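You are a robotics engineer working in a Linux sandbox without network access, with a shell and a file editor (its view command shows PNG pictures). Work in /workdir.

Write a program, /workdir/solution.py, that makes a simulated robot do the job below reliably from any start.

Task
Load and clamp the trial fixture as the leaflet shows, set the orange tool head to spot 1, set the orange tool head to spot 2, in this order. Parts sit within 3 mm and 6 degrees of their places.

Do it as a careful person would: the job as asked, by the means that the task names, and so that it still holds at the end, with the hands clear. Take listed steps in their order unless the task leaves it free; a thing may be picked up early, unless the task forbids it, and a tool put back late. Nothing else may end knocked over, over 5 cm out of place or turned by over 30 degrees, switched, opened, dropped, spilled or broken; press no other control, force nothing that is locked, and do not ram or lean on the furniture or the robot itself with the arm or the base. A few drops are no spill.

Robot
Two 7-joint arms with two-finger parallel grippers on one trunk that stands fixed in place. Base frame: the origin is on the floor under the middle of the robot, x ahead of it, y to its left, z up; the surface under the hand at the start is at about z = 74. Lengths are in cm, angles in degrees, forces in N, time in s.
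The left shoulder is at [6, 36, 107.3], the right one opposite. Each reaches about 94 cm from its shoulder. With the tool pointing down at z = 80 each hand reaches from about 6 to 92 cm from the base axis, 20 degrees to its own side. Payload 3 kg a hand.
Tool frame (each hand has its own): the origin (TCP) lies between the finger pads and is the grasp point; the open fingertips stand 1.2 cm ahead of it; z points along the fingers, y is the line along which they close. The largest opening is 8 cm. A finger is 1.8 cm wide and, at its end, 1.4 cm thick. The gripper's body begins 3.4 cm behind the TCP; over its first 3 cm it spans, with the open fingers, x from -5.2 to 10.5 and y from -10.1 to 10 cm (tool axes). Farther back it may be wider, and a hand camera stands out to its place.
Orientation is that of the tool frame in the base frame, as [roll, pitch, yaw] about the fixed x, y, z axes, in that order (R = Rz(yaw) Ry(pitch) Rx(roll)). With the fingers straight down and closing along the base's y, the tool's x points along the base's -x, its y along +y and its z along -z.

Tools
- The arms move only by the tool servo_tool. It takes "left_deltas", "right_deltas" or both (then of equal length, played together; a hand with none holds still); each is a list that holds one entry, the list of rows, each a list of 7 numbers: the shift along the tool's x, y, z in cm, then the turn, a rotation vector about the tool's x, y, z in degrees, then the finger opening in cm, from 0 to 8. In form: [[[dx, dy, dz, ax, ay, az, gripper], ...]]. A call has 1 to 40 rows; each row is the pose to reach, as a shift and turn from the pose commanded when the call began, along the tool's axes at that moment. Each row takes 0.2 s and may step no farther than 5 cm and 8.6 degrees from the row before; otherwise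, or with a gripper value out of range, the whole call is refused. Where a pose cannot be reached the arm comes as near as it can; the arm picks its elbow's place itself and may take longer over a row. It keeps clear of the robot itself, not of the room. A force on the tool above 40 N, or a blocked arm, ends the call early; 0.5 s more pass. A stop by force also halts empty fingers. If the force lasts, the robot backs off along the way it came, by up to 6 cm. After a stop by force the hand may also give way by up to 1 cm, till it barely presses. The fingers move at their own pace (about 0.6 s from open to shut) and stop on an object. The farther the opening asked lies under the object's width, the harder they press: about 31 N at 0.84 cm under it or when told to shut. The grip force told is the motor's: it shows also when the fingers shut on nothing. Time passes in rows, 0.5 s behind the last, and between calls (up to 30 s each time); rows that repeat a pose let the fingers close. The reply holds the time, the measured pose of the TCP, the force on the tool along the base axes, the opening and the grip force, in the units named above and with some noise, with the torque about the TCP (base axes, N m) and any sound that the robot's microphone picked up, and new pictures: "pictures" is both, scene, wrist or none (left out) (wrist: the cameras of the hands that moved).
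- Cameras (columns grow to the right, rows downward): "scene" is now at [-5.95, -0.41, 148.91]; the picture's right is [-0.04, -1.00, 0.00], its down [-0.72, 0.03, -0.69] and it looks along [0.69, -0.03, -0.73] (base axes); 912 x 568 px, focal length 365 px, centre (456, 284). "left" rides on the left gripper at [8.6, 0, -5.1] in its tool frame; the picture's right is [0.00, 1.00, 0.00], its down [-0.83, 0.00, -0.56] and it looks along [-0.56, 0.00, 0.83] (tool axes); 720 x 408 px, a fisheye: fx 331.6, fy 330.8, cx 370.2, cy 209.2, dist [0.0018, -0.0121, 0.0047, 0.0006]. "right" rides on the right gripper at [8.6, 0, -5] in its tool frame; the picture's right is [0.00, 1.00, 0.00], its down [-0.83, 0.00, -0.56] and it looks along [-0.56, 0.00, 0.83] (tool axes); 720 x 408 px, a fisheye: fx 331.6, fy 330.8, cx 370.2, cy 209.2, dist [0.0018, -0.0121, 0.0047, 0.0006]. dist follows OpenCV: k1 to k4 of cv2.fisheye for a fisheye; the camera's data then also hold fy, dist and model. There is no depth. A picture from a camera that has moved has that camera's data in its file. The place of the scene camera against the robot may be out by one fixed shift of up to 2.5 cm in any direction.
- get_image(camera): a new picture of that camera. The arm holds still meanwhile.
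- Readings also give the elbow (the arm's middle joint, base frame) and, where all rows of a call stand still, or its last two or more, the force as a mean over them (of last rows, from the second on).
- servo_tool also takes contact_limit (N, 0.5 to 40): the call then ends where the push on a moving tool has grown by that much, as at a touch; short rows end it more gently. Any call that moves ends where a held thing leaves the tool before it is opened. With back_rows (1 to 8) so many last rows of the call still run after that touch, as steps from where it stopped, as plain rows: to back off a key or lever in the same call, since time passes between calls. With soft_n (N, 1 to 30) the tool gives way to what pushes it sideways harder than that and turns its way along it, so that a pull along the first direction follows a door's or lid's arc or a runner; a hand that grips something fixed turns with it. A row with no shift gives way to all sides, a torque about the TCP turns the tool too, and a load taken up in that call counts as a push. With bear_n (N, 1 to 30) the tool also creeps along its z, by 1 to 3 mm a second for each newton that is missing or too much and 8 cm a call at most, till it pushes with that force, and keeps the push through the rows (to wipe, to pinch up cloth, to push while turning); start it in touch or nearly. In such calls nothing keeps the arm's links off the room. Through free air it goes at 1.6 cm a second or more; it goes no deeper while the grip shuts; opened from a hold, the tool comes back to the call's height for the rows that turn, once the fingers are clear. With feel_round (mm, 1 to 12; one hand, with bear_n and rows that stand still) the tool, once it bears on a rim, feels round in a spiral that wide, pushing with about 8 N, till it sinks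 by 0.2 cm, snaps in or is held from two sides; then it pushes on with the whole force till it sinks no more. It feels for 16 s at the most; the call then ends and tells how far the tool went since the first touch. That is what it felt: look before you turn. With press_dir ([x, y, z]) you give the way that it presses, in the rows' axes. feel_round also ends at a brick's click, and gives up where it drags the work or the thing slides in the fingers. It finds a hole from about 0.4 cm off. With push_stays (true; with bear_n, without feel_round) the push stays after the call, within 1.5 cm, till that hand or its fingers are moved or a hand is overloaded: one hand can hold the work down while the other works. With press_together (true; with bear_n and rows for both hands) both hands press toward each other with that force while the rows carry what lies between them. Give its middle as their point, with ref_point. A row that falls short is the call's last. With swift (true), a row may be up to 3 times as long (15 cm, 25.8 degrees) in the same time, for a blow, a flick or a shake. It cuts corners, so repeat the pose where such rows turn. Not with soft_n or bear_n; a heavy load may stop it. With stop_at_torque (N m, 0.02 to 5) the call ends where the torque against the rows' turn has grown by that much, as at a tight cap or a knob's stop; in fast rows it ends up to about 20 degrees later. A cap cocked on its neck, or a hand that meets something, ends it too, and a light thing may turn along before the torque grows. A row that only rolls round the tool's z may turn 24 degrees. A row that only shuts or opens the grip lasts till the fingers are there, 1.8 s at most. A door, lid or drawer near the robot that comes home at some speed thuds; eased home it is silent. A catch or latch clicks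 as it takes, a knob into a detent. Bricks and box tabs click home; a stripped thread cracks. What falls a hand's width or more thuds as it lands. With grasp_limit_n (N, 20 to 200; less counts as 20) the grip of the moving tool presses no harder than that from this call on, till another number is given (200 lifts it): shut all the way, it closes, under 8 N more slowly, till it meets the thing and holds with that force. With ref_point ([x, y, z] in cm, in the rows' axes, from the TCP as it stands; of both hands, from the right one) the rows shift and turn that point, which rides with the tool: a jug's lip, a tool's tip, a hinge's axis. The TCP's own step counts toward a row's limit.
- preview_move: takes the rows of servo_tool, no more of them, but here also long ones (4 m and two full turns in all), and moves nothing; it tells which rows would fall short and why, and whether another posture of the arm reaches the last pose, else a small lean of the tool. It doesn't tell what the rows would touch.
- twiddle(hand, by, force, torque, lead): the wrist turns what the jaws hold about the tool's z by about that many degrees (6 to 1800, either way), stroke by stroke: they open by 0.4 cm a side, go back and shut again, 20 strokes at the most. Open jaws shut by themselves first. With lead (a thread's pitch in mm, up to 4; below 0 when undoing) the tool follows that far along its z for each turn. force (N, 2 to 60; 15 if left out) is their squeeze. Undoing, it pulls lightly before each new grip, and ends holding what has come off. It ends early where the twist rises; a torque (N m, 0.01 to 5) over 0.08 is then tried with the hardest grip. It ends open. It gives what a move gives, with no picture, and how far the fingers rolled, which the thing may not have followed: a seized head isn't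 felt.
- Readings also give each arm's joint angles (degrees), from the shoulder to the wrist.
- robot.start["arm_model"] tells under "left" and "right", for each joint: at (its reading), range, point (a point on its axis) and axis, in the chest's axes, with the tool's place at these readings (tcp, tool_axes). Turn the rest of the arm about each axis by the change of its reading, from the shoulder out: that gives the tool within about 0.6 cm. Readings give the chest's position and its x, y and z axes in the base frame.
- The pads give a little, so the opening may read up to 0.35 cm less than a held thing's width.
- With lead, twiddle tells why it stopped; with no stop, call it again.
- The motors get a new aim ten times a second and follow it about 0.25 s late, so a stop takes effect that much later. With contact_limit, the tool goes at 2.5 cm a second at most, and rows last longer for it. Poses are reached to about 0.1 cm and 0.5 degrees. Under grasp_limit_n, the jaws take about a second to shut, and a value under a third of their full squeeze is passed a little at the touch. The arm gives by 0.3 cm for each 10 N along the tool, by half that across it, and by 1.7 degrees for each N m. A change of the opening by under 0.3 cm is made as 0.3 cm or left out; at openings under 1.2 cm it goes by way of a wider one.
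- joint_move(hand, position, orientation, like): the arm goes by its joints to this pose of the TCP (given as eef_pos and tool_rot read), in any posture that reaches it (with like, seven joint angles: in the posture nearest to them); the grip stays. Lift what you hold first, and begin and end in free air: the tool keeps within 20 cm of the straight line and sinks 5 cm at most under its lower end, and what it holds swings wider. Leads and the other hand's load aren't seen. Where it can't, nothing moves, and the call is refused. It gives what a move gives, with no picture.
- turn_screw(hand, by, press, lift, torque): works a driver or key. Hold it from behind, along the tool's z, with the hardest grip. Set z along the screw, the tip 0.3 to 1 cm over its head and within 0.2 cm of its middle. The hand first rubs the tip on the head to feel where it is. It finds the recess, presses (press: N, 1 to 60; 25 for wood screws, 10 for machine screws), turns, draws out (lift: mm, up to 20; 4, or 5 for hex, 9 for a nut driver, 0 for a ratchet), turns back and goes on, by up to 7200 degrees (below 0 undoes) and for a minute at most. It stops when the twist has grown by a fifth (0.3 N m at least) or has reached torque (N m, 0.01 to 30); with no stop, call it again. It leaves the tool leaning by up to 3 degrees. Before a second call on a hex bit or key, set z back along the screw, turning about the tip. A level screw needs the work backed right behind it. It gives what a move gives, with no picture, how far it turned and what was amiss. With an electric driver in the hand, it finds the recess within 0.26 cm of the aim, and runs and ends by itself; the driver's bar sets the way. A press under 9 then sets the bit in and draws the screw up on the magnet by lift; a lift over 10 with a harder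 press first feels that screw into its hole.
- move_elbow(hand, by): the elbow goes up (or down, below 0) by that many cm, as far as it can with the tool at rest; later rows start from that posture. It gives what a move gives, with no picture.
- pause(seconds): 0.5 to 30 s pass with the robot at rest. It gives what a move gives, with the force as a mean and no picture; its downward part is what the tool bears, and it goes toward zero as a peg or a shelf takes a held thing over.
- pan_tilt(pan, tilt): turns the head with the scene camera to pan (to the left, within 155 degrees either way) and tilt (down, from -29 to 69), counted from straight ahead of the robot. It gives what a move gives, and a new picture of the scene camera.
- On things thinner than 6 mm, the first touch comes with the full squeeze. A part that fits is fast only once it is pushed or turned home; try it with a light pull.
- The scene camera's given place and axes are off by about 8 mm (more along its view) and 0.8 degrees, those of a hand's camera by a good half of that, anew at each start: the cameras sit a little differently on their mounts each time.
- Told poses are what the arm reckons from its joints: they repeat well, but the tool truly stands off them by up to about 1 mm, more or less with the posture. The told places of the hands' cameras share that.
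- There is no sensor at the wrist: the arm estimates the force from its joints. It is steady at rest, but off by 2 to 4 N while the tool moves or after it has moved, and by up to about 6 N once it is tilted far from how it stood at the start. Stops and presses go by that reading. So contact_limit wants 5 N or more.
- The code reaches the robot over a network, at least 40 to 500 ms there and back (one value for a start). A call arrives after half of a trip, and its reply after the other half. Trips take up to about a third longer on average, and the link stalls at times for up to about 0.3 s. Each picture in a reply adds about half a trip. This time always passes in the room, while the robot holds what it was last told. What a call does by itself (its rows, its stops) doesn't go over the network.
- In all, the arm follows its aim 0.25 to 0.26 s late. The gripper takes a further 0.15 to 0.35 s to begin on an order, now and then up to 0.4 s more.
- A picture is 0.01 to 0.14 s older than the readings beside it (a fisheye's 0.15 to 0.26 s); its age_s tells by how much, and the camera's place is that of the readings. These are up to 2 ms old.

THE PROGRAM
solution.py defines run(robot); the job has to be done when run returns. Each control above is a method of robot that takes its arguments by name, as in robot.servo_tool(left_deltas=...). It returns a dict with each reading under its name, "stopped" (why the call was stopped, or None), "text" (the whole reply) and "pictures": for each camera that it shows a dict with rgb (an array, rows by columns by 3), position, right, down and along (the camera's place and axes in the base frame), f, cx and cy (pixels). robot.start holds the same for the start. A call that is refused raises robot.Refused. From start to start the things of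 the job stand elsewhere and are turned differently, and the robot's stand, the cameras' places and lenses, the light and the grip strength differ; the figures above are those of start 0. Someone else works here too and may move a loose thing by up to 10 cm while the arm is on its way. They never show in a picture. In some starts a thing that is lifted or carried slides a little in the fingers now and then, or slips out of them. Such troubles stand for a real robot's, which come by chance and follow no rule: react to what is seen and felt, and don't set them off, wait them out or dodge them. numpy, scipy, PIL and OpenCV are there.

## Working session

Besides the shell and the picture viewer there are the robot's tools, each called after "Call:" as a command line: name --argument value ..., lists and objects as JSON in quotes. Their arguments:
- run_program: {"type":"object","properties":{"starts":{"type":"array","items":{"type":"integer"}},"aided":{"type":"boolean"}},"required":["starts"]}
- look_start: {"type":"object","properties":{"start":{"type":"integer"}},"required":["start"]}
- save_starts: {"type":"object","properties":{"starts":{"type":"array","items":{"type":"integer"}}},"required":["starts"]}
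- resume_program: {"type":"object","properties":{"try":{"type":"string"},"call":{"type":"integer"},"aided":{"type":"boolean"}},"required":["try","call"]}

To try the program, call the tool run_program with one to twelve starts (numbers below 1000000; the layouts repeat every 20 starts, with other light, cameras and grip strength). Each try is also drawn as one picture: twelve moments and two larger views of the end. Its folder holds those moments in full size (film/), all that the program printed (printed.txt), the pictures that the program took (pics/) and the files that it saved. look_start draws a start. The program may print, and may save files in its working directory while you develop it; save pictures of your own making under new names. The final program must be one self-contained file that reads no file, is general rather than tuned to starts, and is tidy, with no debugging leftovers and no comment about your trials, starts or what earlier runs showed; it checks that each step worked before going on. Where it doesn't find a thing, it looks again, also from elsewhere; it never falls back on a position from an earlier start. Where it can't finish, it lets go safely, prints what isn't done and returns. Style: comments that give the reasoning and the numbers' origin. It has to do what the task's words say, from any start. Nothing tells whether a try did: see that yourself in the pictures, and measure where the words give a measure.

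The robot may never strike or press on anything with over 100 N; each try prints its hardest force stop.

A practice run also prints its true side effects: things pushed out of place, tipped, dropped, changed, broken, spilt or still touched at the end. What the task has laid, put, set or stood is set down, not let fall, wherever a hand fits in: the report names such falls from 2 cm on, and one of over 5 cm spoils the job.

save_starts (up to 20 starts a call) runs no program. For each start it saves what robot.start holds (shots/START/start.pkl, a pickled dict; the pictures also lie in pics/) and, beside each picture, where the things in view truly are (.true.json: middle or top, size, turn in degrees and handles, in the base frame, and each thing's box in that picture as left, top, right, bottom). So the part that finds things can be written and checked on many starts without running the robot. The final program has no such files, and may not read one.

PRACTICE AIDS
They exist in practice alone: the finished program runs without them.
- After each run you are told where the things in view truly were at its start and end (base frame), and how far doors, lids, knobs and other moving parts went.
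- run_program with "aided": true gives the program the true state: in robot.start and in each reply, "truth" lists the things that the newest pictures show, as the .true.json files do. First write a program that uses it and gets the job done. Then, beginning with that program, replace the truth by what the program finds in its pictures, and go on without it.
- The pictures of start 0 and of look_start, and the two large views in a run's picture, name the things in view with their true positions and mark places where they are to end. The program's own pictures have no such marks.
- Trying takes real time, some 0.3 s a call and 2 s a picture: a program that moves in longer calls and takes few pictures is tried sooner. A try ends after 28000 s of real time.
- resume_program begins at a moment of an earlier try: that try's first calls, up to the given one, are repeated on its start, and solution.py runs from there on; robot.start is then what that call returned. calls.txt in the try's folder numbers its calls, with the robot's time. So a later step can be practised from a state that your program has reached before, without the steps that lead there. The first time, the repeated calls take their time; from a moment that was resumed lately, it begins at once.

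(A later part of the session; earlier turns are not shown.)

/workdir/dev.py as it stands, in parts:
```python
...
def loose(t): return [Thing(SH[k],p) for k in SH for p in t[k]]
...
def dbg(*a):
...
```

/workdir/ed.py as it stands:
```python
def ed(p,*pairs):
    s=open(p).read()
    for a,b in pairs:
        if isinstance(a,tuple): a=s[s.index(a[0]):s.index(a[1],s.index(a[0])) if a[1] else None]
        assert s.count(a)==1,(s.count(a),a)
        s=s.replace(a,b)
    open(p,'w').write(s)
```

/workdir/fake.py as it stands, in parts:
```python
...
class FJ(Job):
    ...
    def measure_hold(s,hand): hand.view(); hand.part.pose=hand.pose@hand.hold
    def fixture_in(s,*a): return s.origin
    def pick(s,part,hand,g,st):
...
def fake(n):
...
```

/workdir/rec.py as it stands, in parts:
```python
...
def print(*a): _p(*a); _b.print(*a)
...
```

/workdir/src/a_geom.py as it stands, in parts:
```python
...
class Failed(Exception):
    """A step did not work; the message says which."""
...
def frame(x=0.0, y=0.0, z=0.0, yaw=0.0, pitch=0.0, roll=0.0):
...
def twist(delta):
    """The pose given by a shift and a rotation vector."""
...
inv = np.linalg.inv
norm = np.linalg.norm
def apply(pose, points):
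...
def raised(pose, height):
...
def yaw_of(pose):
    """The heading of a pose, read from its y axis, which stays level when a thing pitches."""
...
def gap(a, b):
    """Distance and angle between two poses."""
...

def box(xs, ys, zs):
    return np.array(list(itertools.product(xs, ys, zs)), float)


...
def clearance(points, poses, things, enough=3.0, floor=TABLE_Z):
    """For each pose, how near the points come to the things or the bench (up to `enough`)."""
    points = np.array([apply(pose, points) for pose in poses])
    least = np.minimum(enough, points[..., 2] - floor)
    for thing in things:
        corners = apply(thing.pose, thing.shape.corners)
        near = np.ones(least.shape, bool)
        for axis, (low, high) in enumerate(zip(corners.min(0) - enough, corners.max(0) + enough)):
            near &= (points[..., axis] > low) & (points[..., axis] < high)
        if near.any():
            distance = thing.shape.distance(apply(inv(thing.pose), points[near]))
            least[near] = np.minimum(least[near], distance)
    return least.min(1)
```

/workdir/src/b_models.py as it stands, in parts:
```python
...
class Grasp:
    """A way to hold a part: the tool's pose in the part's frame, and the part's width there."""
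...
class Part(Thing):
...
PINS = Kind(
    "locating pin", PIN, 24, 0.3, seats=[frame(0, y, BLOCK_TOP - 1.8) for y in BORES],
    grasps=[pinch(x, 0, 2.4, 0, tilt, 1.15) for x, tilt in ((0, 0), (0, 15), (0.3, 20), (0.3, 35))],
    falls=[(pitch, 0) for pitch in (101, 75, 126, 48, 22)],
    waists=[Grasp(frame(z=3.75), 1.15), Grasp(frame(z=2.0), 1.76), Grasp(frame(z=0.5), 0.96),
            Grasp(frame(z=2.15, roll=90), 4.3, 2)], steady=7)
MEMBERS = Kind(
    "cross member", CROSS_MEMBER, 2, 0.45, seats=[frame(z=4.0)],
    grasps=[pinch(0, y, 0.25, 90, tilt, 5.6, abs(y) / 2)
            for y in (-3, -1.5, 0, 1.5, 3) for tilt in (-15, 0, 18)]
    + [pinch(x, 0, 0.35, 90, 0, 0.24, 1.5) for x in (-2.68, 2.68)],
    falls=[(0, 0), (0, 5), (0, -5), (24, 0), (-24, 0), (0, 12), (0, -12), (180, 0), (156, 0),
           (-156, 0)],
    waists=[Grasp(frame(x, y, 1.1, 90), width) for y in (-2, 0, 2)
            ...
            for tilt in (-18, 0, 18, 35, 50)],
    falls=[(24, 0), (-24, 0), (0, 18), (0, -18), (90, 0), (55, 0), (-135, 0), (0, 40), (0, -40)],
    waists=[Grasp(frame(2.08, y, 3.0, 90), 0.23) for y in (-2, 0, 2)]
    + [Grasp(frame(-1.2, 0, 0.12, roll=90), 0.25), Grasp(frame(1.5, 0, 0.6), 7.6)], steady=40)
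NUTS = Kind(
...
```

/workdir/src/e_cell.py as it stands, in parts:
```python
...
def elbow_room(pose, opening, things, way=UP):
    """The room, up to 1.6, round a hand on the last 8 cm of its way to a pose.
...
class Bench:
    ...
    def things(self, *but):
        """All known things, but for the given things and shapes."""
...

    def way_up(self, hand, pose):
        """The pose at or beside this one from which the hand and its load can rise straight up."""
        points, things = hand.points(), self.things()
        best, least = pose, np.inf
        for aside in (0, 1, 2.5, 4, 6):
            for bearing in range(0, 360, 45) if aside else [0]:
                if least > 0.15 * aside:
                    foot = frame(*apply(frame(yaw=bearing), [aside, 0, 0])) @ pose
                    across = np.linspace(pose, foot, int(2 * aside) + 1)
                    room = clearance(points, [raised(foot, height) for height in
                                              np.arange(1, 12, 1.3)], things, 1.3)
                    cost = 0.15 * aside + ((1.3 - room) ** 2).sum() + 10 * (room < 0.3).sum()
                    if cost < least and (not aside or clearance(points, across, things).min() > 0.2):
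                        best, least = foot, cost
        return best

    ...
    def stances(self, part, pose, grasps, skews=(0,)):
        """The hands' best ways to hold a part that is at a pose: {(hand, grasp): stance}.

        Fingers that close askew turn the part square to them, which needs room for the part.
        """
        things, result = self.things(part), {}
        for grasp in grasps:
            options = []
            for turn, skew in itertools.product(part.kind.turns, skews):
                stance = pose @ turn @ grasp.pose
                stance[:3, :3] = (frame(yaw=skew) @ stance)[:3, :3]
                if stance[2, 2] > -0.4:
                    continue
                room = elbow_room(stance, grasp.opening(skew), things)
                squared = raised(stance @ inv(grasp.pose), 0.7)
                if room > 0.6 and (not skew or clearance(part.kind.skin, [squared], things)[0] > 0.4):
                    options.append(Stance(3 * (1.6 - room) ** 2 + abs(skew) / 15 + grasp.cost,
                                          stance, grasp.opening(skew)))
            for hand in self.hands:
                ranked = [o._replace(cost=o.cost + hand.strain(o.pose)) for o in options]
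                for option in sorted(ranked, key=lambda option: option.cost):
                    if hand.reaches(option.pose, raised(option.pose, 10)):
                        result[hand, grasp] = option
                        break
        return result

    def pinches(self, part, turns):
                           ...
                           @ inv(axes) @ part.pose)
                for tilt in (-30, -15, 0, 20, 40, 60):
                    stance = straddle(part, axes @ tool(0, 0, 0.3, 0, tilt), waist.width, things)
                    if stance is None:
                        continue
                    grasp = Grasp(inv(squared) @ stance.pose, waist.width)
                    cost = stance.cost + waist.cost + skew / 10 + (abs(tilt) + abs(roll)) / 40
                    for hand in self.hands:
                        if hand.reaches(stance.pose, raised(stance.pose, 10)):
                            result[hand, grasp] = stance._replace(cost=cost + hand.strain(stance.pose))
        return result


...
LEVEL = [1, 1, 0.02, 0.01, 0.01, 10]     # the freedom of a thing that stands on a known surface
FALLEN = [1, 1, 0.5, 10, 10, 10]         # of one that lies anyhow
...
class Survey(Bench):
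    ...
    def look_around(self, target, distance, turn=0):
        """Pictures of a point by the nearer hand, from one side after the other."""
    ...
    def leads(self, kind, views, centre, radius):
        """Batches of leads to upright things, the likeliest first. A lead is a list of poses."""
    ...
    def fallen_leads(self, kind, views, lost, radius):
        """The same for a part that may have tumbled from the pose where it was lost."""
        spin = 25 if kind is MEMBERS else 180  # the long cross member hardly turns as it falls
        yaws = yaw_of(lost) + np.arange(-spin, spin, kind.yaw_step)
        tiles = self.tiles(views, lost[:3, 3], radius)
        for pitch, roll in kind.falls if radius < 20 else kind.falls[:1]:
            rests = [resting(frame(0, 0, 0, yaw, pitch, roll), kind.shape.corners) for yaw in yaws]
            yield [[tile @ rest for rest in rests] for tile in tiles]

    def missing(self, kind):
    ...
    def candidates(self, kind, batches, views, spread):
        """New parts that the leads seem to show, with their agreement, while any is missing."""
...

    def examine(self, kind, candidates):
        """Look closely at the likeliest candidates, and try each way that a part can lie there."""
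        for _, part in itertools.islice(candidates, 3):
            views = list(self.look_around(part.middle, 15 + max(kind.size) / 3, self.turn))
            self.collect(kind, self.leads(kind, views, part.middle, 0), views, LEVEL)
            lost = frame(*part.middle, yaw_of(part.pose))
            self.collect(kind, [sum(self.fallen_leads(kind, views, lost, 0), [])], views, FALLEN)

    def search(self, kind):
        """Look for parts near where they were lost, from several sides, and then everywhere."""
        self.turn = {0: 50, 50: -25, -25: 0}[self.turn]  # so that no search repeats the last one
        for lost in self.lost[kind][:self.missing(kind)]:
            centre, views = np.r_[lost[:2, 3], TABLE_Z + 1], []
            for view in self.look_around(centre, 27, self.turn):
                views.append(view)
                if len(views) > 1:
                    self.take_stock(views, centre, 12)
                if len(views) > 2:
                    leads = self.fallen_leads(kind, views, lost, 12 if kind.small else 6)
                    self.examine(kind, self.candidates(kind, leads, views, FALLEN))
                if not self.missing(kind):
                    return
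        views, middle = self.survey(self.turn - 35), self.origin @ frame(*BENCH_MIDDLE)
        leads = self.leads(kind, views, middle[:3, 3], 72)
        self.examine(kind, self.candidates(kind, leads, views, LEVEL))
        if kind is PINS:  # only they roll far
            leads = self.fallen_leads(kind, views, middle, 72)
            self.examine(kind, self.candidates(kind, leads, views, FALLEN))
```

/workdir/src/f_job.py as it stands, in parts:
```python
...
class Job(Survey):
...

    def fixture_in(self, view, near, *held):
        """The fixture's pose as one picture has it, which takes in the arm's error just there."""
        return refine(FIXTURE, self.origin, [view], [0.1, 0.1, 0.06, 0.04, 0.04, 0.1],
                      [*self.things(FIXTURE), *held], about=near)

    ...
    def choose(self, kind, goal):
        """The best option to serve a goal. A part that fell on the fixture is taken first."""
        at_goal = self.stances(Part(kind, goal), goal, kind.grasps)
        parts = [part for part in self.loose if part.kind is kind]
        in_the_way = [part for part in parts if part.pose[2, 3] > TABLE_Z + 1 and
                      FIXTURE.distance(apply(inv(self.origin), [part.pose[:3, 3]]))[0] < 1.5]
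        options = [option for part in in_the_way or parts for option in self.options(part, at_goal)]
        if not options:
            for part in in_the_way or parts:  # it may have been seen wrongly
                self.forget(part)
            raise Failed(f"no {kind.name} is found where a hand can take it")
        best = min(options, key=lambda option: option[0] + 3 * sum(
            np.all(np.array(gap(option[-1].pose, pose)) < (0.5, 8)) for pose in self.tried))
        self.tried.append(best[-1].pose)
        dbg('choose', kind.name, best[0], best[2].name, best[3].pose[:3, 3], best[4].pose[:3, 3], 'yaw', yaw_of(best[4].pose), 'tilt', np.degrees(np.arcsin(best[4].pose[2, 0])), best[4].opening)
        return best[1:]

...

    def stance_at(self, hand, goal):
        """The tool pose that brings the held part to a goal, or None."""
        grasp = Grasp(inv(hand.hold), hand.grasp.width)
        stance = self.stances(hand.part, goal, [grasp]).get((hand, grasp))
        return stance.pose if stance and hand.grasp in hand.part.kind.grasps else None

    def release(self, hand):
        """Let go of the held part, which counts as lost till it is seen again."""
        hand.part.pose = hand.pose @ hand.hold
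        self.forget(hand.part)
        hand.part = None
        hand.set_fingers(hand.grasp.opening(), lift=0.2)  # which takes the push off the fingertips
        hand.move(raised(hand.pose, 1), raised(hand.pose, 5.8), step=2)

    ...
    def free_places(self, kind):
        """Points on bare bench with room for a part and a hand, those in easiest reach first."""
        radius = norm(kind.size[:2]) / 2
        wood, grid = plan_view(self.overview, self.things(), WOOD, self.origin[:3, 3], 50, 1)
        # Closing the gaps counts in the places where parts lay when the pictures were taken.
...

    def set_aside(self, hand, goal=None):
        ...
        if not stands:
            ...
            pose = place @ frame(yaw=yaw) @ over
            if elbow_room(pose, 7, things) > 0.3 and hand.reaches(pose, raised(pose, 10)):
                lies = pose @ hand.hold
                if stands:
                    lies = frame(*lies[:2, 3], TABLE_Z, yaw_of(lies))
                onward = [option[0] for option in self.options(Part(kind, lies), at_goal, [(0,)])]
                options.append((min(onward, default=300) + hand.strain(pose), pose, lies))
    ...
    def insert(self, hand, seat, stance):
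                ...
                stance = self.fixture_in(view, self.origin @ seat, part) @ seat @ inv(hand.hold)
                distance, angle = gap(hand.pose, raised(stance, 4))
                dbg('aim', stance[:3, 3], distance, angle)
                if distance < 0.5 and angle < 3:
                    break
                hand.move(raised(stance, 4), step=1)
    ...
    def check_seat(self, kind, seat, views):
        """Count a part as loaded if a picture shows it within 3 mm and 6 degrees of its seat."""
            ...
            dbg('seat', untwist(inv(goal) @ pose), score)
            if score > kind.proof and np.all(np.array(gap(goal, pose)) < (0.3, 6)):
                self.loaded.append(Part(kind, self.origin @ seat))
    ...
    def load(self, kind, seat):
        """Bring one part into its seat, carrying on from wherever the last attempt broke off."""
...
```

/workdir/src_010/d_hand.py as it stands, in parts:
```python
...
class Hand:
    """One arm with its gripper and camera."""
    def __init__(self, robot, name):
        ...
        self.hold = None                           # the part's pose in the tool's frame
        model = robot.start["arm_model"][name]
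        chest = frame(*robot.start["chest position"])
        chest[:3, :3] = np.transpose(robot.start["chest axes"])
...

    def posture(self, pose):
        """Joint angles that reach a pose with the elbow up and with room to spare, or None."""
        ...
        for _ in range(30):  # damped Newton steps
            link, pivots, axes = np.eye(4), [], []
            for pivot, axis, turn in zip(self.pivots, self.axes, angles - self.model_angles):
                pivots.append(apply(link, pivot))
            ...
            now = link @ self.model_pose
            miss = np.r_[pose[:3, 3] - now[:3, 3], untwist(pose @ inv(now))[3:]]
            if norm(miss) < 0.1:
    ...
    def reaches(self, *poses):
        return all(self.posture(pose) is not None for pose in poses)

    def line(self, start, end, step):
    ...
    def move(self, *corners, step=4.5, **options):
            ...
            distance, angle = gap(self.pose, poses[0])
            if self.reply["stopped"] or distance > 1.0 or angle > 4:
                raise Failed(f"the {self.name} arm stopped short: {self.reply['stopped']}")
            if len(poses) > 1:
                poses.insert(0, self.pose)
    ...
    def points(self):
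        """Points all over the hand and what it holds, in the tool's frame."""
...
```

```bash
cd /workdir && cat > te.py <<'EOF'
from ed import ed
ed('src/d_hand.py',
('''    def posture(self, pose):''','''    def links(self, angles):
        """A point on each joint's axis, the axes, and the tool's pose, at these joint angles."""
        link, pivots, axes = np.eye(4), [], []
        for pivot, axis, turn in zip(self.pivots, self.axes, angles - self.model_angles):
            pivots.append(apply(link, pivot))
            axes.append(link[:3, :3] @ axis)
            joint = twist([0, 0, 0, *axis * turn])
            joint[:3, 3] = pivot - apply(joint, pivot)
            link = link @ joint
        return pivots, axes, link @ self.model_pose

    def posture(self, pose):'''),
(('''            link, pivots, axes = np.eye(4), [], []
            for''','            miss = np.r_'),'''            pivots, axes, now = self.links(angles)
'''),
('''        model = robot.start["arm_model"][name]
''','''        self.knocks = []                           # the poses at which it has met something
        model = robot.start["arm_model"][name]
'''),
('''            if self.reply["stopped"] or distance > 1.0 or angle > 4:
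                raise Failed(f"the {self.name} arm stopped short: {self.reply['stopped']}")
''','''            stop = self.reply["stopped"]
            if stop and ("force" in stop or "blocked" in stop):
                self.knocks.append(self.pose)
            if stop or distance > 1.0 or angle > 4:
                raise Failed(stop or f"the {self.name} arm fell short of its goal")
'''),
('''        return all(self.posture(pose) is not None for pose in poses)
''','''        """Whether the arm can take these poses. It keeps away from where it has met something."""
        return all(self.posture(pose) is not None
                   and not any(near(pose, knock, 6, 25) for knock in self.knocks) for pose in poses)
'''),
)
ed('src/a_geom.py',
('''def box(xs''','''def near(a, b, distance, angle):
    return bool(np.all(np.array(gap(a, b)) < (distance, angle)))


def box(xs'''),
('        near = np.ones(least.shape, bool)','        close = np.ones(least.shape, bool)'),
('            near &= (points','            close &= (points'),
('''        if near.any():
            distance = thing.shape.distance(apply(inv(thing.pose), points[near]))
            least[near] = np.minimum(least[near], distance)''','''        if close.any():
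            distance = thing.shape.distance(apply(inv(thing.pose), points[close]))
            least[close] = np.minimum(least[close], distance)'''))
ed('src/b_models.py',('7.6)], steady=40)','7.6)], steady=50)'),('(-135, 0), (0, 40)','(-140, 0), (0, 40)'),
('(0, 12), (0, -12), (180, 0), (156, 0),\n           (-156, 0)]','(0, 10), (0, -10), (10, 0), (-10, 0),\n           (180, 0), (160, 0), (-160, 0)]'))
ed('src/e_cell.py',
('''    def way_up(self''','''    def gets_to(self, hand, pose):
        """Whether an arm reaches a pose and can rise from it, with its forearm clear of things."""
        if not hand.reaches(pose, raised(pose, 10)):
            return False
        # The forearm ends in a drum of 5 cm radius that stands out 8 cm along the sixth joint.
        pivots, axes, _ = hand.links(hand.posture(pose))
        drum = pivots[5] - np.outer((0, 4, 8), axes[5])
        return clearance(drum, [np.eye(4)], self.things(), 7)[0] > 6.2

    def way_up(self'''),
('if hand.reaches(option.pose, raised(option.pose, 10)):','if self.gets_to(hand, option.pose):'),
('if hand.reaches(stance.pose, raised(stance.pose, 10)):','if self.gets_to(hand, stance.pose):'),
('spin = 25 if','spin = 40 if'),
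(('    def examine(','    def search('),'''    def examine(self, kind, candidates):
        """Look closely at the likeliest candidates, and try each way that a part can lie there."""
        ranked = []
        for score, part in candidates:
            ranked.append((score, frame(*part.middle, yaw_of(part.pose))))
            if score > kind.proof + 0.05:
                break
        for _, place in sorted(ranked, key=lambda find: -find[0])[:3]:
            if not self.missing(kind):
                break
            views = list(self.look_around(place[:3, 3], 15 + max(kind.size) / 3, self.turn))
            upright = self.candidates(kind, self.leads(kind, views, place[:3, 3], 0), views, LEVEL)
            falls = sum(self.fallen_leads(kind, views, place, 0), [])
            stands, lies = (next(finds, (0, None))
                            for finds in (upright, self.candidates(kind, [falls], views, FALLEN)))
            score, part = lies if lies[0] > stands[0] + 0.05 else stands  # freedom alone gains a bit
            if score > kind.proof:
                self.loose.append(part)

'''),
('''                    leads = self.fallen_leads(kind, views, lost, 12 if kind.small else 6)
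''','''                    leads = self.fallen_leads(kind, views, lost, 6 if kind is MEMBERS else 12)
'''),
('''        if kind is PINS:  # only they roll far
''','''        if kind is PINS:  # only they roll far and then lie otherwise than upright
'''),
)
ed('src/f_job.py',
('np.all(np.array(gap(option[-1].pose, pose)) < (0.5, 8)) for pose','near(option[-1].pose, pose, 0.5, 8) for pose'),
('np.all(np.array(gap(goal, pose)) < (0.3, 6))','near(goal, pose, 0.3, 6)'),
('def fixture_in(self, view, near, *held):','def fixture_in(self, view, place, *held):'),('about=near)','about=place)'),
('''                distance, angle = gap(hand.pose, raised(stance, 4))
                dbg('aim', stance[:3, 3], distance, angle)
                if distance < 0.5 and angle < 3:
''','''                dbg('aim', stance[:3, 3], *gap(hand.pose, raised(stance, 4)))
                if near(hand.pose, raised(stance, 4), 0.5, 3):
'''),
(('    def stance_at(','    def release('),'''    def stance_at(self, hand, goal):
        """The tool pose that brings the held part to a goal, or None."""
        # Of the grasps for fallen parts, only those on a flat wall hold one square enough.
        if hand.grasp not in hand.part.kind.grasps and (hand.part.kind.small or hand.width > 6):
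            return None
        grasp = Grasp(inv(hand.hold), hand.grasp.width)
        stance = self.stances(hand.part, goal, [grasp]).get((hand, grasp))
        return stance.pose if stance else None

'''),
('radius = norm(kind.size[:2]) / 2\n','radius = min(5, norm(kind.size[:2]) / 2)\n'),
('''            if elbow_room(pose, 7, things) > 0.3 and hand.reaches(pose, raised(pose, 10)):
                lies = pose @ hand.hold
''','''            lies = pose @ hand.hold
            if (clearance(kind.skin, [lies], things, floor=0)[0] > 2
                    and elbow_room(pose, 7, things) > 0.3 and self.gets_to(hand, pose)):
'''),
)
ed('fake.py',("    def fixture_in(s,*a)","    def check_seat(s,kind,seat,views): s.loaded.append(Part(kind,s.origin@seat)); return True\n    def fixture_in(s,*a)"))
EOF
python te.py; cat > fk.sh <<'EOF'
#!/bin/sh
cd /workdir; export OMP_NUM_THREADS=1; cp fake.out fake.old 2>/dev/null; python fake.py 0 1 2 3 4 5 6 7 8 9 > o1 2>&1 & python fake.py 10 11 12 13 14 15 16 17 18 19 > o2 2>&1; wait; cat o1 o2 > fake.out; grep -A12 Traceback fake.out | tail -5; grep '^[0-9]' fake.out | awk '{printf "%s %s %s %s%s; ", $1,$3,$6, gsub(/ASIDE/,""), ($0~/FAIL|UNREACH|Error/?" BAD":"")}'
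EOF
chmod +x fk.sh; ./fk.sh; echo; grep -o 'c[0-9]*\.[0-9])' fake.out | sort -t c -k2 -n | tail -4 | tr '\n' ' '; python -c "
from dev import *
class Rb: start=pickle.load(open('shots/0/start.pkl','rb'))
for n in ('left','right'): h=Hand(Rb,n); print(h.pivots[5],h.axes[5])"
```

```text
0 c131 (0.83, 0; 1 c130 (0.82, 0; 2 c135 (0.82, 0; 3 c131 (0.83, 0; 4 c146 (0.82, 1; 5 c132 (0.82, 0; 6 c157 (0.82, 2; 7 c131 (0.82, 0; 8 c132 (0.83, 0; 9 c130 (0.82, 0; 10 c133 (0.83, 0; 11 c130 (0.38, 0; 12 c146 (0.83, 1; 13 c130 (0.83, 0; 14 c146 (0.83, 1; 15 c132 (0.83, 0; 16 c131 (0.83, 0; 17 c131 (0.83, 0; 18 c132 (0.83, 0; 19 c133 (0.83, 0; 
c3.7) c3.9) c4.7) c5.3) [ 45.13  22.08 128.38] [0.32 0.95 0.  ]
[ 45.37 -34.12 128.78] [-0.04  1.    0.  ]
```

View /workdir/start0/pics/000_scene.png

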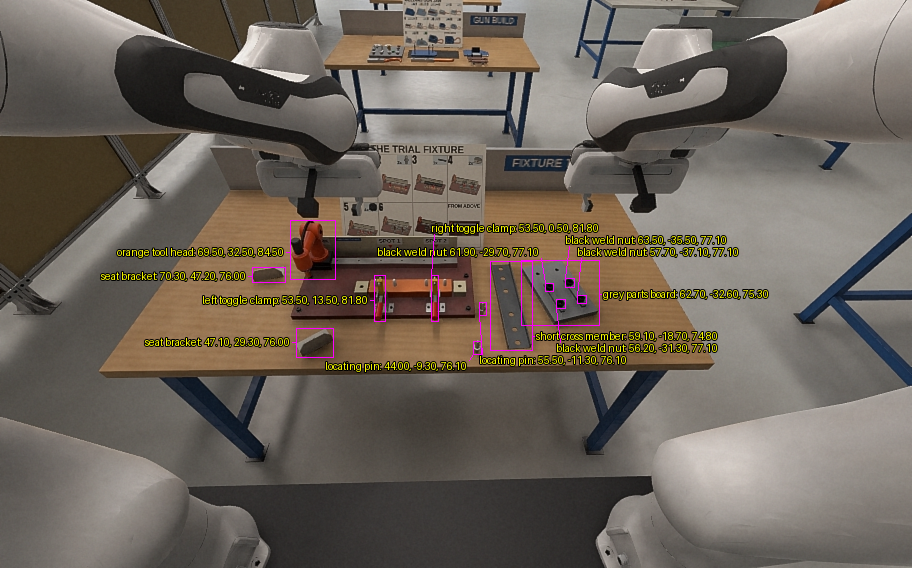

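```bash
cd /workdir && cat > te.py <<'EOF'
from ed import ed
ed('src/e_cell.py',
('''that stands out 8 cm along the sixth joint.''','''that stands out 8 cm inwards along joint 6.'''),
('np.outer((0, 4, 8), axes[5])','hand.side * np.outer((0, 4, 8), axes[5])'))
EOF
python te.py; ./fk.sh; cat > mk.sh <<'EOF'
#!/bin/sh
# mk.sh [final]
cd /workdir
if [ "$1" = final ]; then cat src/[a-y]_*.py | grep -v '^ *dbg(' > solution.py; else cat src/[a-y]_*.py rec.py > solution.py; fi
python -c "import solution" && wc -l solution.py
EOF
echo; ./mk.sh; cp -r src src_016
```

```text
0 c131 (0.83, 0; 1 c130 (0.82, 0; 2 c135 (0.82, 0; 3 c131 (0.83, 0; 4 c146 (0.82, 1; 5 c132 (0.82, 0; 6 c157 (0.82, 2; 7 c131 (0.82, 0; 8 c132 (0.83, 0; 9 c130 (0.82, 0; 10 c133 (0.83, 0; 11 c130 (0.38, 0; 12 c146 (0.83, 1; 13 c130 (0.83, 0; 14 c146 (0.83, 1; 15 c132 (0.83, 0; 16 c131 (0.83, 0; 17 c131 (0.83, 0; 18 c132 (0.83, 0; 19 c133 (0.83, 0; 
1713 solution.py
```

Call:
run_program --starts '[81,121,125,127,128,138,122,131,137,139]'

```text
start 81: the program ran to its end; ended at 542 s after 217 calls; force stops 0; side effects: none; picture: runs/016_start81/film.png
truly, at the start (base frame, cm): locating pin middle [61.7, -31.3, 76.1], turned 110.0 degrees; seat bracket middle [55.5, 62.3, 76.0], turned -60.0 degrees; locating pin middle [43.2, -13.7, 76.1], turned 57.0 degrees; seat bracket middle [46.7, 39.3, 76.0], turned -42.0 degrees; short cross member middle [56.3, -4.7, 74.8], turned 3.0 degrees; black weld nut middle [50.6, -17.2, 77.1], turned -92.0 degrees; black weld nut middle [50.4, -23.2, 77.1], turned -75.0 degrees; black weld nut middle [56.6, -17.4, 77.1], turned -58.0 degrees; black weld nut middle [56.4, -23.4, 77.1], turned -41.0 degrees; orange tool head middle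 [69.5, 42.5, 84.5], slid to 0.0 (shut 0.0, open 34.5); left toggle clamp middle [53.5, 23.5, 81.8], turned to 85.0 degrees (shut 0.0, open 85.0); right toggle clamp middle [53.5, 10.5, 81.8], turned to 85.0 degrees (shut 0.0, open 85.0); leaflet middle [88.6, 17.1, 87.3], turned -90.0 degrees; grey parts board middle [56.5, -20.4, 75.3], turned -92.0 degrees
truly, at the end (base frame, cm): locating pin middle [62.0, 4.2, 77.9], turned 170.0 degrees; seat bracket middle [62.1, 23.5, 80.2], turned -90.0 degrees; locating pin middle [62.0, 29.8, 77.9], turned -137.0 degrees; seat bracket middle [62.1, 10.5, 80.2], turned -90.0 degrees; short cross member middle [62.0, 17.0, 78.8], turned -90.0 degrees; black weld nut middle [62.1, 25.9, 79.0], turned -90.0 degrees; black weld nut middle [62.0, 12.9, 79.0], turned 29.0 degrees; black weld nut middle [62.0, 21.0, 79.0], turned 30.0 degrees; black weld nut middle [62.0, 8.1, 79.0], turned -30.0 degrees; orange tool head middle [69.5, 10.5, 84.5], slid to 32.03 (shut 0.0, open 34.5); left toggle clamp middle [57.1, 23.5, 83.3], turned to 0.1 degrees (shut 0.0, open 85.0)
truly, parts that move: orange tool head slides from 0 (shut) to 345 (open) mm: 0 at the start, 0 to 320.3 on the way, 320.3 at the end; left toggle clamp turns from 0 (shut) to 85 (open) degrees: 85 at the start, 0.1 to 85 on the way, 0.1 at the end; right toggle clamp turns from 0 (shut) to 85 (open) degrees: 85 at the start, -0 to 85 on the way, 0 at the end
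load seat bracket 1: the seat bracket is no longer where it was
The job is done.

start 121: the program ran to its end; ended at 583 s after 216 calls; force stops 0; side effects: none; picture: runs/016_start121/film.png
truly, at the start (base frame, cm): locating pin middle [61.7, -31.3, 76.1], turned 110.0 degrees; seat bracket middle [55.5, 62.3, 76.0], turned -60.0 degrees; locating pin middle [43.2, -13.7, 76.1], turned 57.0 degrees; seat bracket middle [46.7, 39.3, 76.0], turned -42.0 degrees; short cross member middle [56.3, -4.7, 74.8], turned 3.0 degrees; black weld nut middle [50.6, -17.2, 77.1], turned -92.0 degrees; black weld nut middle [50.4, -23.2, 77.1], turned -75.0 degrees; black weld nut middle [56.6, -17.4, 77.1], turned -58.0 degrees; black weld nut middle [56.4, -23.4, 77.1], turned -41.0 degrees; orange tool head middle [69.5, 42.5, 84.5], slid to 0.0 (shut 0.0, open 34.5); left toggle clamp middle [53.5, 23.5, 81.8], turned to 85.0 degrees (shut 0.0, open 85.0); right toggle clamp middle [53.5, 10.5, 81.8], turned to 85.0 degrees (shut 0.0, open 85.0); grey parts board middle [56.5, -20.4, 75.3], turned -92.0 degrees; leaflet middle [88.6, 17.1, 87.3], turned -90.0 degrees
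truly, at the end (base frame, cm): locating pin middle [62.0, 4.2, 77.9], turned 169.0 degrees; seat bracket middle [62.1, 23.6, 80.2], turned -90.0 degrees; locating pin middle [62.0, 29.8, 77.9], turned -139.0 degrees; seat bracket middle [62.1, 10.5, 80.2], turned -90.0 degrees; short cross member middle [61.9, 17.1, 78.8], turned -90.0 degrees; black weld nut middle [62.0, 25.9, 79.0], turned -90.0 degrees; black weld nut middle [62.0, 8.1, 79.0], turned -90.0 degrees; black weld nut middle [62.1, 21.1, 79.0], turned 30.0 degrees; black weld nut middle [62.1, 12.9, 79.0], turned -30.0 degrees; orange tool head middle [69.5, 10.5, 84.5], slid to 32.02 (shut 0.0, open 34.5); left toggle clamp middle [57.1, 23.5, 83.3], turned to 0.0 degrees (shut 0.0, open 85.0)
truly, parts that move: orange tool head slides from 0 (shut) to 345 (open) mm: 0 at the start, 0 to 320.2 on the way, 320.2 at the end; left toggle clamp turns from 0 (shut) to 85 (open) degrees: 85 at the start, 0 to 85 on the way, 0 at the end; right toggle clamp turns from 0 (shut) to 85 (open) degrees: 85 at the start, 0.1 to 85 on the way, 0.1 at the end
The job is done.

start 125: the program ran to its end; ended at 634 s after 213 calls; force stops 0; side effects: none; picture: runs/016_start125/film.png
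truly, at the start (base frame, cm): locating pin middle [37.9, -10.1, 76.1], turned -28.0 degrees; seat bracket middle [36.7, 44.3, 76.0], turned 33.0 degrees; locating pin middle [53.1, -29.5, 76.1], turned -155.0 degrees; seat bracket middle [38.7, 57.3, 76.0], turned -131.0 degrees; short cross member middle [48.3, 0.3, 74.8], turned -10.0 degrees; black weld nut middle [46.6, -10.9, 77.1], turned -92.0 degrees; black weld nut middle [46.4, -16.9, 77.1], turned -75.0 degrees; black weld nut middle [52.5, -11.1, 77.1], turned -58.0 degrees; black weld nut middle [52.4, -17.1, 77.1], turned -41.0 degrees; orange tool head middle [59.5, 47.5, 84.5], slid to 0.0 (shut 0.0, open 34.5); left toggle clamp middle [43.5, 28.5, 81.8], turned to 85.0 degrees (shut 0.0, open 85.0); right toggle clamp middle [43.5, 15.5, 81.8], turned to 85.0 degrees (shut 0.0, open 85.0); grey parts board middle [52.5, -14.1, 75.3], turned -92.0 degrees; leaflet middle [90.7, 10.9, 87.3], turned -88.0 degrees
truly, at the end (base frame, cm): locating pin middle [52.0, 34.8, 77.9], turned 142.0 degrees; seat bracket middle [52.1, 28.6, 80.2], turned -90.0 degrees; locating pin middle [52.0, 9.2, 77.9], turned -101.0 degrees; seat bracket middle [52.1, 15.4, 80.2], turned -90.0 degrees; short cross member middle [52.0, 22.1, 78.8], turned 90.0 degrees; black weld nut middle [52.0, 30.9, 79.0], turned -90.0 degrees; black weld nut middle [52.0, 17.9, 79.0], turned 30.0 degrees; black weld nut middle [52.0, 26.1, 79.0], turned 30.0 degrees; black weld nut middle [52.1, 13.1, 79.0], turned -90.0 degrees; orange tool head middle [59.5, 15.5, 84.5], slid to 31.98 (shut 0.0, open 34.5); left toggle clamp middle [47.1, 28.5, 83.3], turned to 0.0 degrees (shut 0.0, open 85.0)
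truly, parts that move: orange tool head slides from 0 (shut) to 345 (open) mm: 0 at the start, 0 to 319.8 on the way, 319.8 at the end; left toggle clamp turns from 0 (shut) to 85 (open) degrees: 85 at the start, -0 to 85 on the way, 0 at the end; right toggle clamp turns from 0 (shut) to 85 (open) degrees: 85 at the start, -0 to 85 on the way, -0 at the end
The job is done.

start 127: the program ran to its end; ended at 535 s after 211 calls; force stops 0; side effects: none; picture: runs/016_start127/film.png
truly, at the start (base frame, cm): locating pin middle [51.1, -11.9, 76.1], turned 51.0 degrees; seat bracket middle [44.5, 48.9, 76.0], turned -167.0 degrees; locating pin middle [43.6, -14.1, 76.1], turned -74.0 degrees; seat bracket middle [41.9, 26.5, 76.0], turned -73.0 degrees; short cross member middle [55.6, -5.4, 74.8], turned 2.0 degrees; black weld nut middle [61.7, -18.3, 77.1], turned -92.0 degrees; black weld nut middle [61.5, -24.3, 77.1], turned -75.0 degrees; black weld nut middle [67.7, -18.5, 77.1], turned -58.0 degrees; black weld nut middle [67.5, -24.5, 77.1], turned -41.0 degrees; orange tool head middle [64.5, 42.5, 84.5], slid to 0.0 (shut 0.0, open 34.5); left toggle clamp middle [48.5, 23.5, 81.8], turned to 85.0 degrees (shut 0.0, open 85.0); right toggle clamp middle [48.5, 10.5, 81.8], turned to 85.0 degrees (shut 0.0, open 85.0); grey parts board middle [67.6, -21.5, 75.3], turned -92.0 degrees
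truly, at the end (base frame, cm): locating pin middle [57.0, 4.2, 77.9], turned 80.0 degrees; seat bracket middle [57.1, 10.5, 80.2], turned -90.0 degrees; locating pin middle [57.0, 29.8, 77.9], turned 91.0 degrees; seat bracket middle [57.1, 23.5, 80.2], turned -90.0 degrees; short cross member middle [56.9, 17.1, 78.8], turned -90.0 degrees; black weld nut middle [57.1, 25.9, 79.0], turned -90.0 degrees; black weld nut middle [57.1, 8.1, 79.0], turned -90.0 degrees; black weld nut middle [57.0, 12.9, 79.0], turned -90.0 degrees; black weld nut middle [57.1, 21.1, 79.0], turned -30.0 degrees; orange tool head middle [64.5, 10.5, 84.5], slid to 32.04 (shut 0.0, open 34.5); left toggle clamp middle [52.1, 23.5, 83.3], turned to -0.0 degrees (shut 0.0, open 85.0)
truly, parts that move: orange tool head slides from 0 (shut) to 345 (open) mm: 0 at the start, 0 to 320.6 on the way, 320.4 at the end; left toggle clamp turns from 0 (shut) to 85 (open) degrees: 85 at the start, -0 to 85 on the way, -0 at the end; right toggle clamp turns from 0 (shut) to 85 (open) degrees: 85 at the start, -0 to 85 on the way, 0 at the end
The job is done.

start 128: the program ran to its end; ended at 526 s after 213 calls; force stops 0; side effects: none; picture: runs/016_start128/film.png
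truly, at the start (base frame, cm): locating pin middle [45.7, 5.2, 76.1], turned -61.0 degrees; seat bracket middle [53.7, 49.1, 76.0], turned -26.0 degrees; locating pin middle [46.9, -37.3, 76.1], turned -22.0 degrees; seat bracket middle [45.8, 29.4, 76.0], turned -74.0 degrees; short cross member middle [64.4, -9.7, 74.8], turned -173.0 degrees; black weld nut middle [55.1, -22.6, 77.1], turned -91.0 degrees; black weld nut middle [55.0, -28.6, 77.1], turned -74.0 degrees; black weld nut middle [61.1, -22.7, 77.1], turned -57.0 degrees; black weld nut middle [61.0, -28.7, 77.1], turned -40.0 degrees; orange tool head middle [69.5, 37.5, 84.5], slid to 0.0 (shut 0.0, open 34.5); left toggle clamp middle [53.5, 18.5, 81.8], turned to 85.0 degrees (shut 0.0, open 85.0); right toggle clamp middle [53.5, 5.5, 81.8], turned to 85.0 degrees (shut 0.0, open 85.0); grey parts board middle [61.1, -25.7, 75.3], turned -91.0 degrees
truly, at the end (base frame, cm): locating pin middle [62.0, 24.8, 77.9], turned 163.0 degrees; seat bracket middle [62.1, 18.5, 80.2], turned -90.0 degrees; locating pin middle [62.0, -0.8, 77.9], turned 38.0 degrees; seat bracket middle [62.1, 5.6, 80.2], turned -90.0 degrees; short cross member middle [62.0, 12.0, 78.8], turned -90.0 degrees; black weld nut middle [62.0, 20.9, 79.0], turned -91.0 degrees; black weld nut middle [62.0, 3.1, 79.0], turned -90.0 degrees; black weld nut middle [62.0, 7.9, 79.0], turned -90.0 degrees; black weld nut middle [62.0, 16.1, 79.0], turned -30.0 degrees; orange tool head middle [69.5, 5.5, 84.5], slid to 31.98 (shut 0.0, open 34.5)
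truly, parts that move: orange tool head slides from 0 (shut) to 345 (open) mm: 0 at the start, 0 to 320 on the way, 319.8 at the end; left toggle clamp turns from 0 (shut) to 85 (open) degrees: 85 at the start, -0 to 85 on the way, -0 at the end; right toggle clamp turns from 0 (shut) to 85 (open) degrees: 85 at the start, -0 to 85 on the way, -0 at the end
The job is done.

start 138: the program ran to its end; ended at 576 s after 226 calls; force stops 0; side effects: none; picture: runs/016_start138/film.png
truly, at the start (base frame, cm): locating pin middle [45.6, -5.8, 76.1], turned -82.0 degrees; seat bracket middle [51.9, 44.5, 76.0], turned 15.0 degrees; locating pin middle [55.9, -13.2, 76.1], turned 167.0 degrees; seat bracket middle [43.5, 25.5, 76.0], turned 95.0 degrees; short cross member middle [60.0, -19.3, 74.8], turned -3.0 degrees; black weld nut middle [54.4, -33.5, 77.1], turned -68.0 degrees; black weld nut middle [56.7, -39.0, 77.1], turned -51.0 degrees; black weld nut middle [59.9, -31.2, 77.1], turned -34.0 degrees; black weld nut middle [62.2, -36.8, 77.1], turned -17.0 degrees; orange tool head middle [64.5, 32.5, 84.5], slid to 0.0 (shut 0.0, open 34.5); left toggle clamp middle [48.5, 13.5, 81.8], turned to 85.0 degrees (shut 0.0, open 85.0); grey parts board middle [61.1, -34.0, 75.3], turned -68.0 degrees; right toggle clamp middle [48.5, 0.5, 81.8], turned to 85.0 degrees (shut 0.0, open 85.0); leaflet middle [93.3, -1.8, 87.3], turned -97.0 degrees
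truly, at the end (base frame, cm): locating pin middle [57.0, 19.8, 77.9], turned -111.0 degrees; seat bracket middle [57.1, 13.4, 80.2], turned -90.0 degrees; locating pin middle [57.0, -5.8, 77.9], turned -147.0 degrees; seat bracket middle [57.1, 0.4, 80.2], turned -90.0 degrees; short cross member middle [56.9, 6.9, 78.8], turned 90.0 degrees; black weld nut middle [57.0, 15.9, 79.0], turned -90.0 degrees; black weld nut middle [57.0, 2.8, 79.0], turned -89.0 degrees; black weld nut middle [57.0, -1.9, 79.0], turned -90.0 degrees; black weld nut middle [57.1, 11.1, 79.0], turned -29.0 degrees; orange tool head middle [64.5, 0.5, 84.5], slid to 32.02 (shut 0.0, open 34.5); grey parts board middle [61.1, -34.0, 75.3], turned -68.0 degrees
truly, parts that move: orange tool head slides from 0 (shut) to 345 (open) mm: 0 at the start, 0 to 320.9 on the way, 320.2 at the end; left toggle clamp turns from 0 (shut) to 85 (open) degrees: 85 at the start, -0 to 85 on the way, -0 at the end; right toggle clamp turns from 0 (shut) to 85 (open) degrees: 85 at the start, 0 to 85 on the way, 0.1 at the end
load cross member 1: the cross member is no longer where it was
The job is done.

start 122: the program ran to its end; ended at 1400 s after 437 calls; force stops 0; side effects: none; picture: runs/016_start122/film.png
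truly, at the start (base frame, cm): locating pin middle [41.5, 6.0, 76.1], turned 79.0 degrees; seat bracket middle [39.2, 49.7, 76.0], turned -49.0 degrees; locating pin middle [36.0, -9.3, 76.1], turned -123.0 degrees; seat bracket middle [37.7, 13.9, 76.0], turned 123.0 degrees; short cross member middle [50.9, -0.4, 74.8], turned -1.0 degrees; black weld nut middle [39.0, -12.7, 77.1], turned -83.0 degrees; black weld nut middle [39.7, -18.6, 77.1], turned -66.0 degrees; black weld nut middle [45.0, -12.0, 77.1], turned -49.0 degrees; black weld nut middle [45.6, -17.9, 77.1], turned -32.0 degrees; orange tool head middle [59.5, 47.5, 84.5], slid to 0.0 (shut 0.0, open 34.5); grey parts board middle [45.3, -15.0, 75.3], turned -83.0 degrees; left toggle clamp middle [43.5, 28.5, 81.8], turned to 85.0 degrees (shut 0.0, open 85.0); right toggle clamp middle [43.5, 15.5, 81.8], turned to 85.0 degrees (shut 0.0, open 85.0)
truly, at the end (base frame, cm): locating pin middle [52.0, 34.8, 77.9], turned -146.0 degrees; seat bracket middle [52.0, 28.5, 80.2], turned -90.0 degrees; locating pin middle [52.0, 9.2, 77.9], turned -81.0 degrees; seat bracket middle [52.1, 15.5, 80.2], turned -90.0 degrees; short cross member middle [52.0, 22.0, 78.8], turned 90.0 degrees; black weld nut middle [52.0, 31.0, 79.0], turned -90.0 degrees; black weld nut middle [52.1, 17.9, 79.0], turned 30.0 degrees; black weld nut middle [52.0, 26.1, 79.0], turned 30.0 degrees; black weld nut middle [52.0, 13.1, 79.0], turned 30.0 degrees; orange tool head middle [59.5, 15.5, 84.5], slid to 32.03 (shut 0.0, open 34.5); left toggle clamp middle [47.1, 28.5, 83.3], turned to 0.0 degrees (shut 0.0, open 85.0)
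truly, parts that move: orange tool head slides from 0 (shut) to 345 (open) mm: 0 at the start, 0 to 320.3 on the way, 320.3 at the end; left toggle clamp turns from 0 (shut) to 85 (open) degrees: 85 at the start, -0 to 85 on the way, 0 at the end; right toggle clamp turns from 0 (shut) to 85 (open) degrees: 85 at the start, -0 to 85 on the way, 0 at the end
load locating pin 1: stopped in row 7 (left hand): the held thing left the tool; the commanded pose is now the measured one
The job is done.

start 131: the program ran to its end; ended at 423 s after 139 calls; force stops 0; side effects: none; picture: runs/016_start131/film.png
truly, at the start (base frame, cm): locating pin middle [48.5, -2.1, 76.1], turned -98.0 degrees; seat bracket middle [43.6, 11.0, 76.0], turned -120.0 degrees; locating pin middle [47.5, -48.3, 76.1], turned -93.0 degrees; seat bracket middle [42.0, 0.9, 76.0], turned -175.0 degrees; short cross member middle [57.1, -21.3, 74.8], turned 174.0 degrees; black weld nut middle [45.3, -31.6, 77.1], turned -86.0 degrees; black weld nut middle [45.7, -37.6, 77.1], turned -69.0 degrees; black weld nut middle [51.3, -31.2, 77.1], turned -52.0 degrees; black weld nut middle [51.7, -37.2, 77.1], turned -35.0 degrees; orange tool head middle [64.5, 27.5, 84.5], slid to 0.0 (shut 0.0, open 34.5); left toggle clamp middle [48.5, 8.5, 81.8], turned to 85.0 degrees (shut 0.0, open 85.0); grey parts board middle [51.5, -34.2, 75.3], turned -86.0 degrees; right toggle clamp middle [48.5, -4.5, 81.8], turned to 85.0 degrees (shut 0.0, open 85.0)
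truly, at the end (base frame, cm): locating pin middle [57.0, -10.8, 77.9], turned 125.0 degrees; seat bracket middle [57.0, -4.6, 80.2], turned -90.0 degrees; locating pin middle [57.0, 14.8, 77.9], turned -14.0 degrees; seat bracket middle [57.1, 8.5, 80.2], turned -90.0 degrees; short cross member middle [57.0, 2.0, 78.8], turned -90.0 degrees; black weld nut middle [51.8, -8.0, 76.1], turned -89.0 degrees; black weld nut middle [45.7, -37.6, 77.1], turned -69.0 degrees; black weld nut middle [51.3, -31.2, 77.1], turned -52.0 degrees; black weld nut middle [51.7, -37.2, 77.1], turned -35.0 degrees; orange tool head middle [64.5, 27.5, 84.5], slid to 0.0 (shut 0.0, open 34.5); grey parts board middle [51.5, -34.2, 75.3], turned -86.0 degrees
truly, parts that move: orange tool head slides from 0 (shut) to 345 (open) mm: 0 at the start, 0 to 0 on the way, 0 at the end; left toggle clamp turns from 0 (shut) to 85 (open) degrees: 85 at the start, 85 to 85 on the way, 85 at the end; right toggle clamp turns from 0 (shut) to 85 (open) degrees: 85 at the start, 85 to 85 on the way, 85 at the end
load weld nut 1: stopped in row 17 (right hand): the held thing left the tool; the commanded pose is now the measured one
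load weld nut 1: no weld nut is found where a hand can take it
load weld nut 1: no weld nut is found where a hand can take it
load weld nut 1: no weld nut is found where a hand can take it
load weld nut 1: no weld nut is found where a hand can take it
load weld nut 1: no weld nut is found where a hand can take it
Not done: load weld nut 1, load weld nut 2, load weld nut 3, load weld nut 4, shut clamp 1, shut clamp 2, set the tool head to spot 1, set the tool head to spot 2

start 137: the program ran to its end; ended at 512 s after 207 calls; force stops 0; side effects: none; picture: runs/016_start137/film.png
truly, at the start (base frame, cm): locating pin middle [44.0, -28.5, 76.1], turned -46.0 degrees; seat bracket middle [47.1, 34.2, 76.0], turned -157.0 degrees; locating pin middle [80.6, -18.5, 76.1], turned -145.0 degrees; seat bracket middle [60.1, 51.4, 76.0], turned -85.0 degrees; short cross member middle [68.1, -8.7, 74.8], turned -175.0 degrees; black weld nut middle [54.0, -22.5, 77.1], turned -90.0 degrees; black weld nut middle [54.0, -28.5, 77.1], turned -73.0 degrees; black weld nut middle [60.0, -22.5, 77.1], turned -56.0 degrees; black weld nut middle [60.0, -28.5, 77.1], turned -39.0 degrees; orange tool head middle [69.5, 37.5, 84.5], slid to 0.0 (shut 0.0, open 34.5); left toggle clamp middle [53.5, 18.5, 81.8], turned to 85.0 degrees (shut 0.0, open 85.0); right toggle clamp middle [53.5, 5.5, 81.8], turned to 85.0 degrees (shut 0.0, open 85.0); grey parts board middle [60.0, -25.5, 75.3], turned -90.0 degrees
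truly, at the end (base frame, cm): locating pin middle [62.0, 24.8, 77.9], turned -77.0 degrees; seat bracket middle [62.1, 5.5, 80.2], turned -90.0 degrees; locating pin middle [62.0, -0.8, 77.9], turned -100.0 degrees; seat bracket middle [62.1, 18.5, 80.2], turned -90.0 degrees; short cross member middle [62.0, 11.9, 78.8], turned -90.0 degrees; black weld nut middle [62.0, 20.9, 79.0], turned -89.0 degrees; black weld nut middle [62.0, 3.1, 79.0], turned -90.0 degrees; black weld nut middle [62.1, 7.9, 79.0], turned -90.0 degrees; black weld nut middle [62.0, 16.0, 79.0], turned -30.0 degrees; orange tool head middle [69.5, 5.5, 84.5], slid to 32.02 (shut 0.0, open 34.5)
truly, parts that move: orange tool head slides from 0 (shut) to 345 (open) mm: 0 at the start, 0 to 320.2 on the way, 320.2 at the end; left toggle clamp turns from 0 (shut) to 85 (open) degrees: 85 at the start, -0 to 85 on the way, 0 at the end; right toggle clamp turns from 0 (shut) to 85 (open) degrees: 85 at the start, -0 to 85 on the way, 0 at the end
The job is done.

start 139: the program ran to its end; ended at 622 s after 216 calls; force stops 0; side effects: none; picture: runs/016_start139/film.png
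truly, at the start (base frame, cm): locating pin middle [51.9, -3.1, 76.1], turned -93.0 degrees; seat bracket middle [56.6, 53.2, 76.0], turned 161.0 degrees; locating pin middle [38.0, -7.9, 76.1], turned -121.0 degrees; seat bracket middle [37.3, 14.5, 76.0], turned -127.0 degrees; short cross member middle [51.7, -32.8, 74.8], turned 11.0 degrees; black weld nut middle [52.3, -7.2, 77.1], turned -108.0 degrees; black weld nut middle [50.4, -12.9, 77.1], turned -91.0 degrees; black weld nut middle [58.0, -9.1, 77.1], turned -74.0 degrees; black weld nut middle [56.1, -14.8, 77.1], turned -57.0 degrees; orange tool head middle [59.5, 42.5, 84.5], slid to 0.0 (shut 0.0, open 34.5); left toggle clamp middle [43.5, 23.5, 81.8], turned to 85.0 degrees (shut 0.0, open 85.0); right toggle clamp middle [43.5, 10.5, 81.8], turned to 85.0 degrees (shut 0.0, open 85.0); grey parts board middle [57.1, -12.0, 75.3], turned -108.0 degrees
truly, at the end (base frame, cm): locating pin middle [52.0, 4.2, 77.9], turned -63.0 degrees; seat bracket middle [52.1, 23.5, 80.2], turned -90.0 degrees; locating pin middle [52.0, 29.8, 77.9], turned -167.0 degrees; seat bracket middle [52.1, 10.4, 80.2], turned -90.0 degrees; short cross member middle [52.1, 16.9, 78.8], turned 90.0 degrees; black weld nut middle [52.0, 25.9, 79.0], turned -90.0 degrees; black weld nut middle [52.1, 21.1, 79.0], turned -30.0 degrees; black weld nut middle [52.0, 12.9, 79.0], turned -30.0 degrees; black weld nut middle [52.0, 8.1, 79.0], turned -90.0 degrees; orange tool head middle [59.5, 10.5, 84.5], slid to 32.01 (shut 0.0, open 34.5); left toggle clamp middle [47.1, 23.5, 83.3], turned to -0.0 degrees (shut 0.0, open 85.0)
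truly, parts that move: orange tool head slides from 0 (shut) to 345 (open) mm: 0 at the start, 0 to 320.1 on the way, 320.1 at the end; left toggle clamp turns from 0 (shut) to 85 (open) degrees: 85 at the start, -0 to 85 on the way, -0 at the end; right toggle clamp turns from 0 (shut) to 85 (open) degrees: 85 at the start, -0 to 85 on the way, 0 at the end
The job is done.
```

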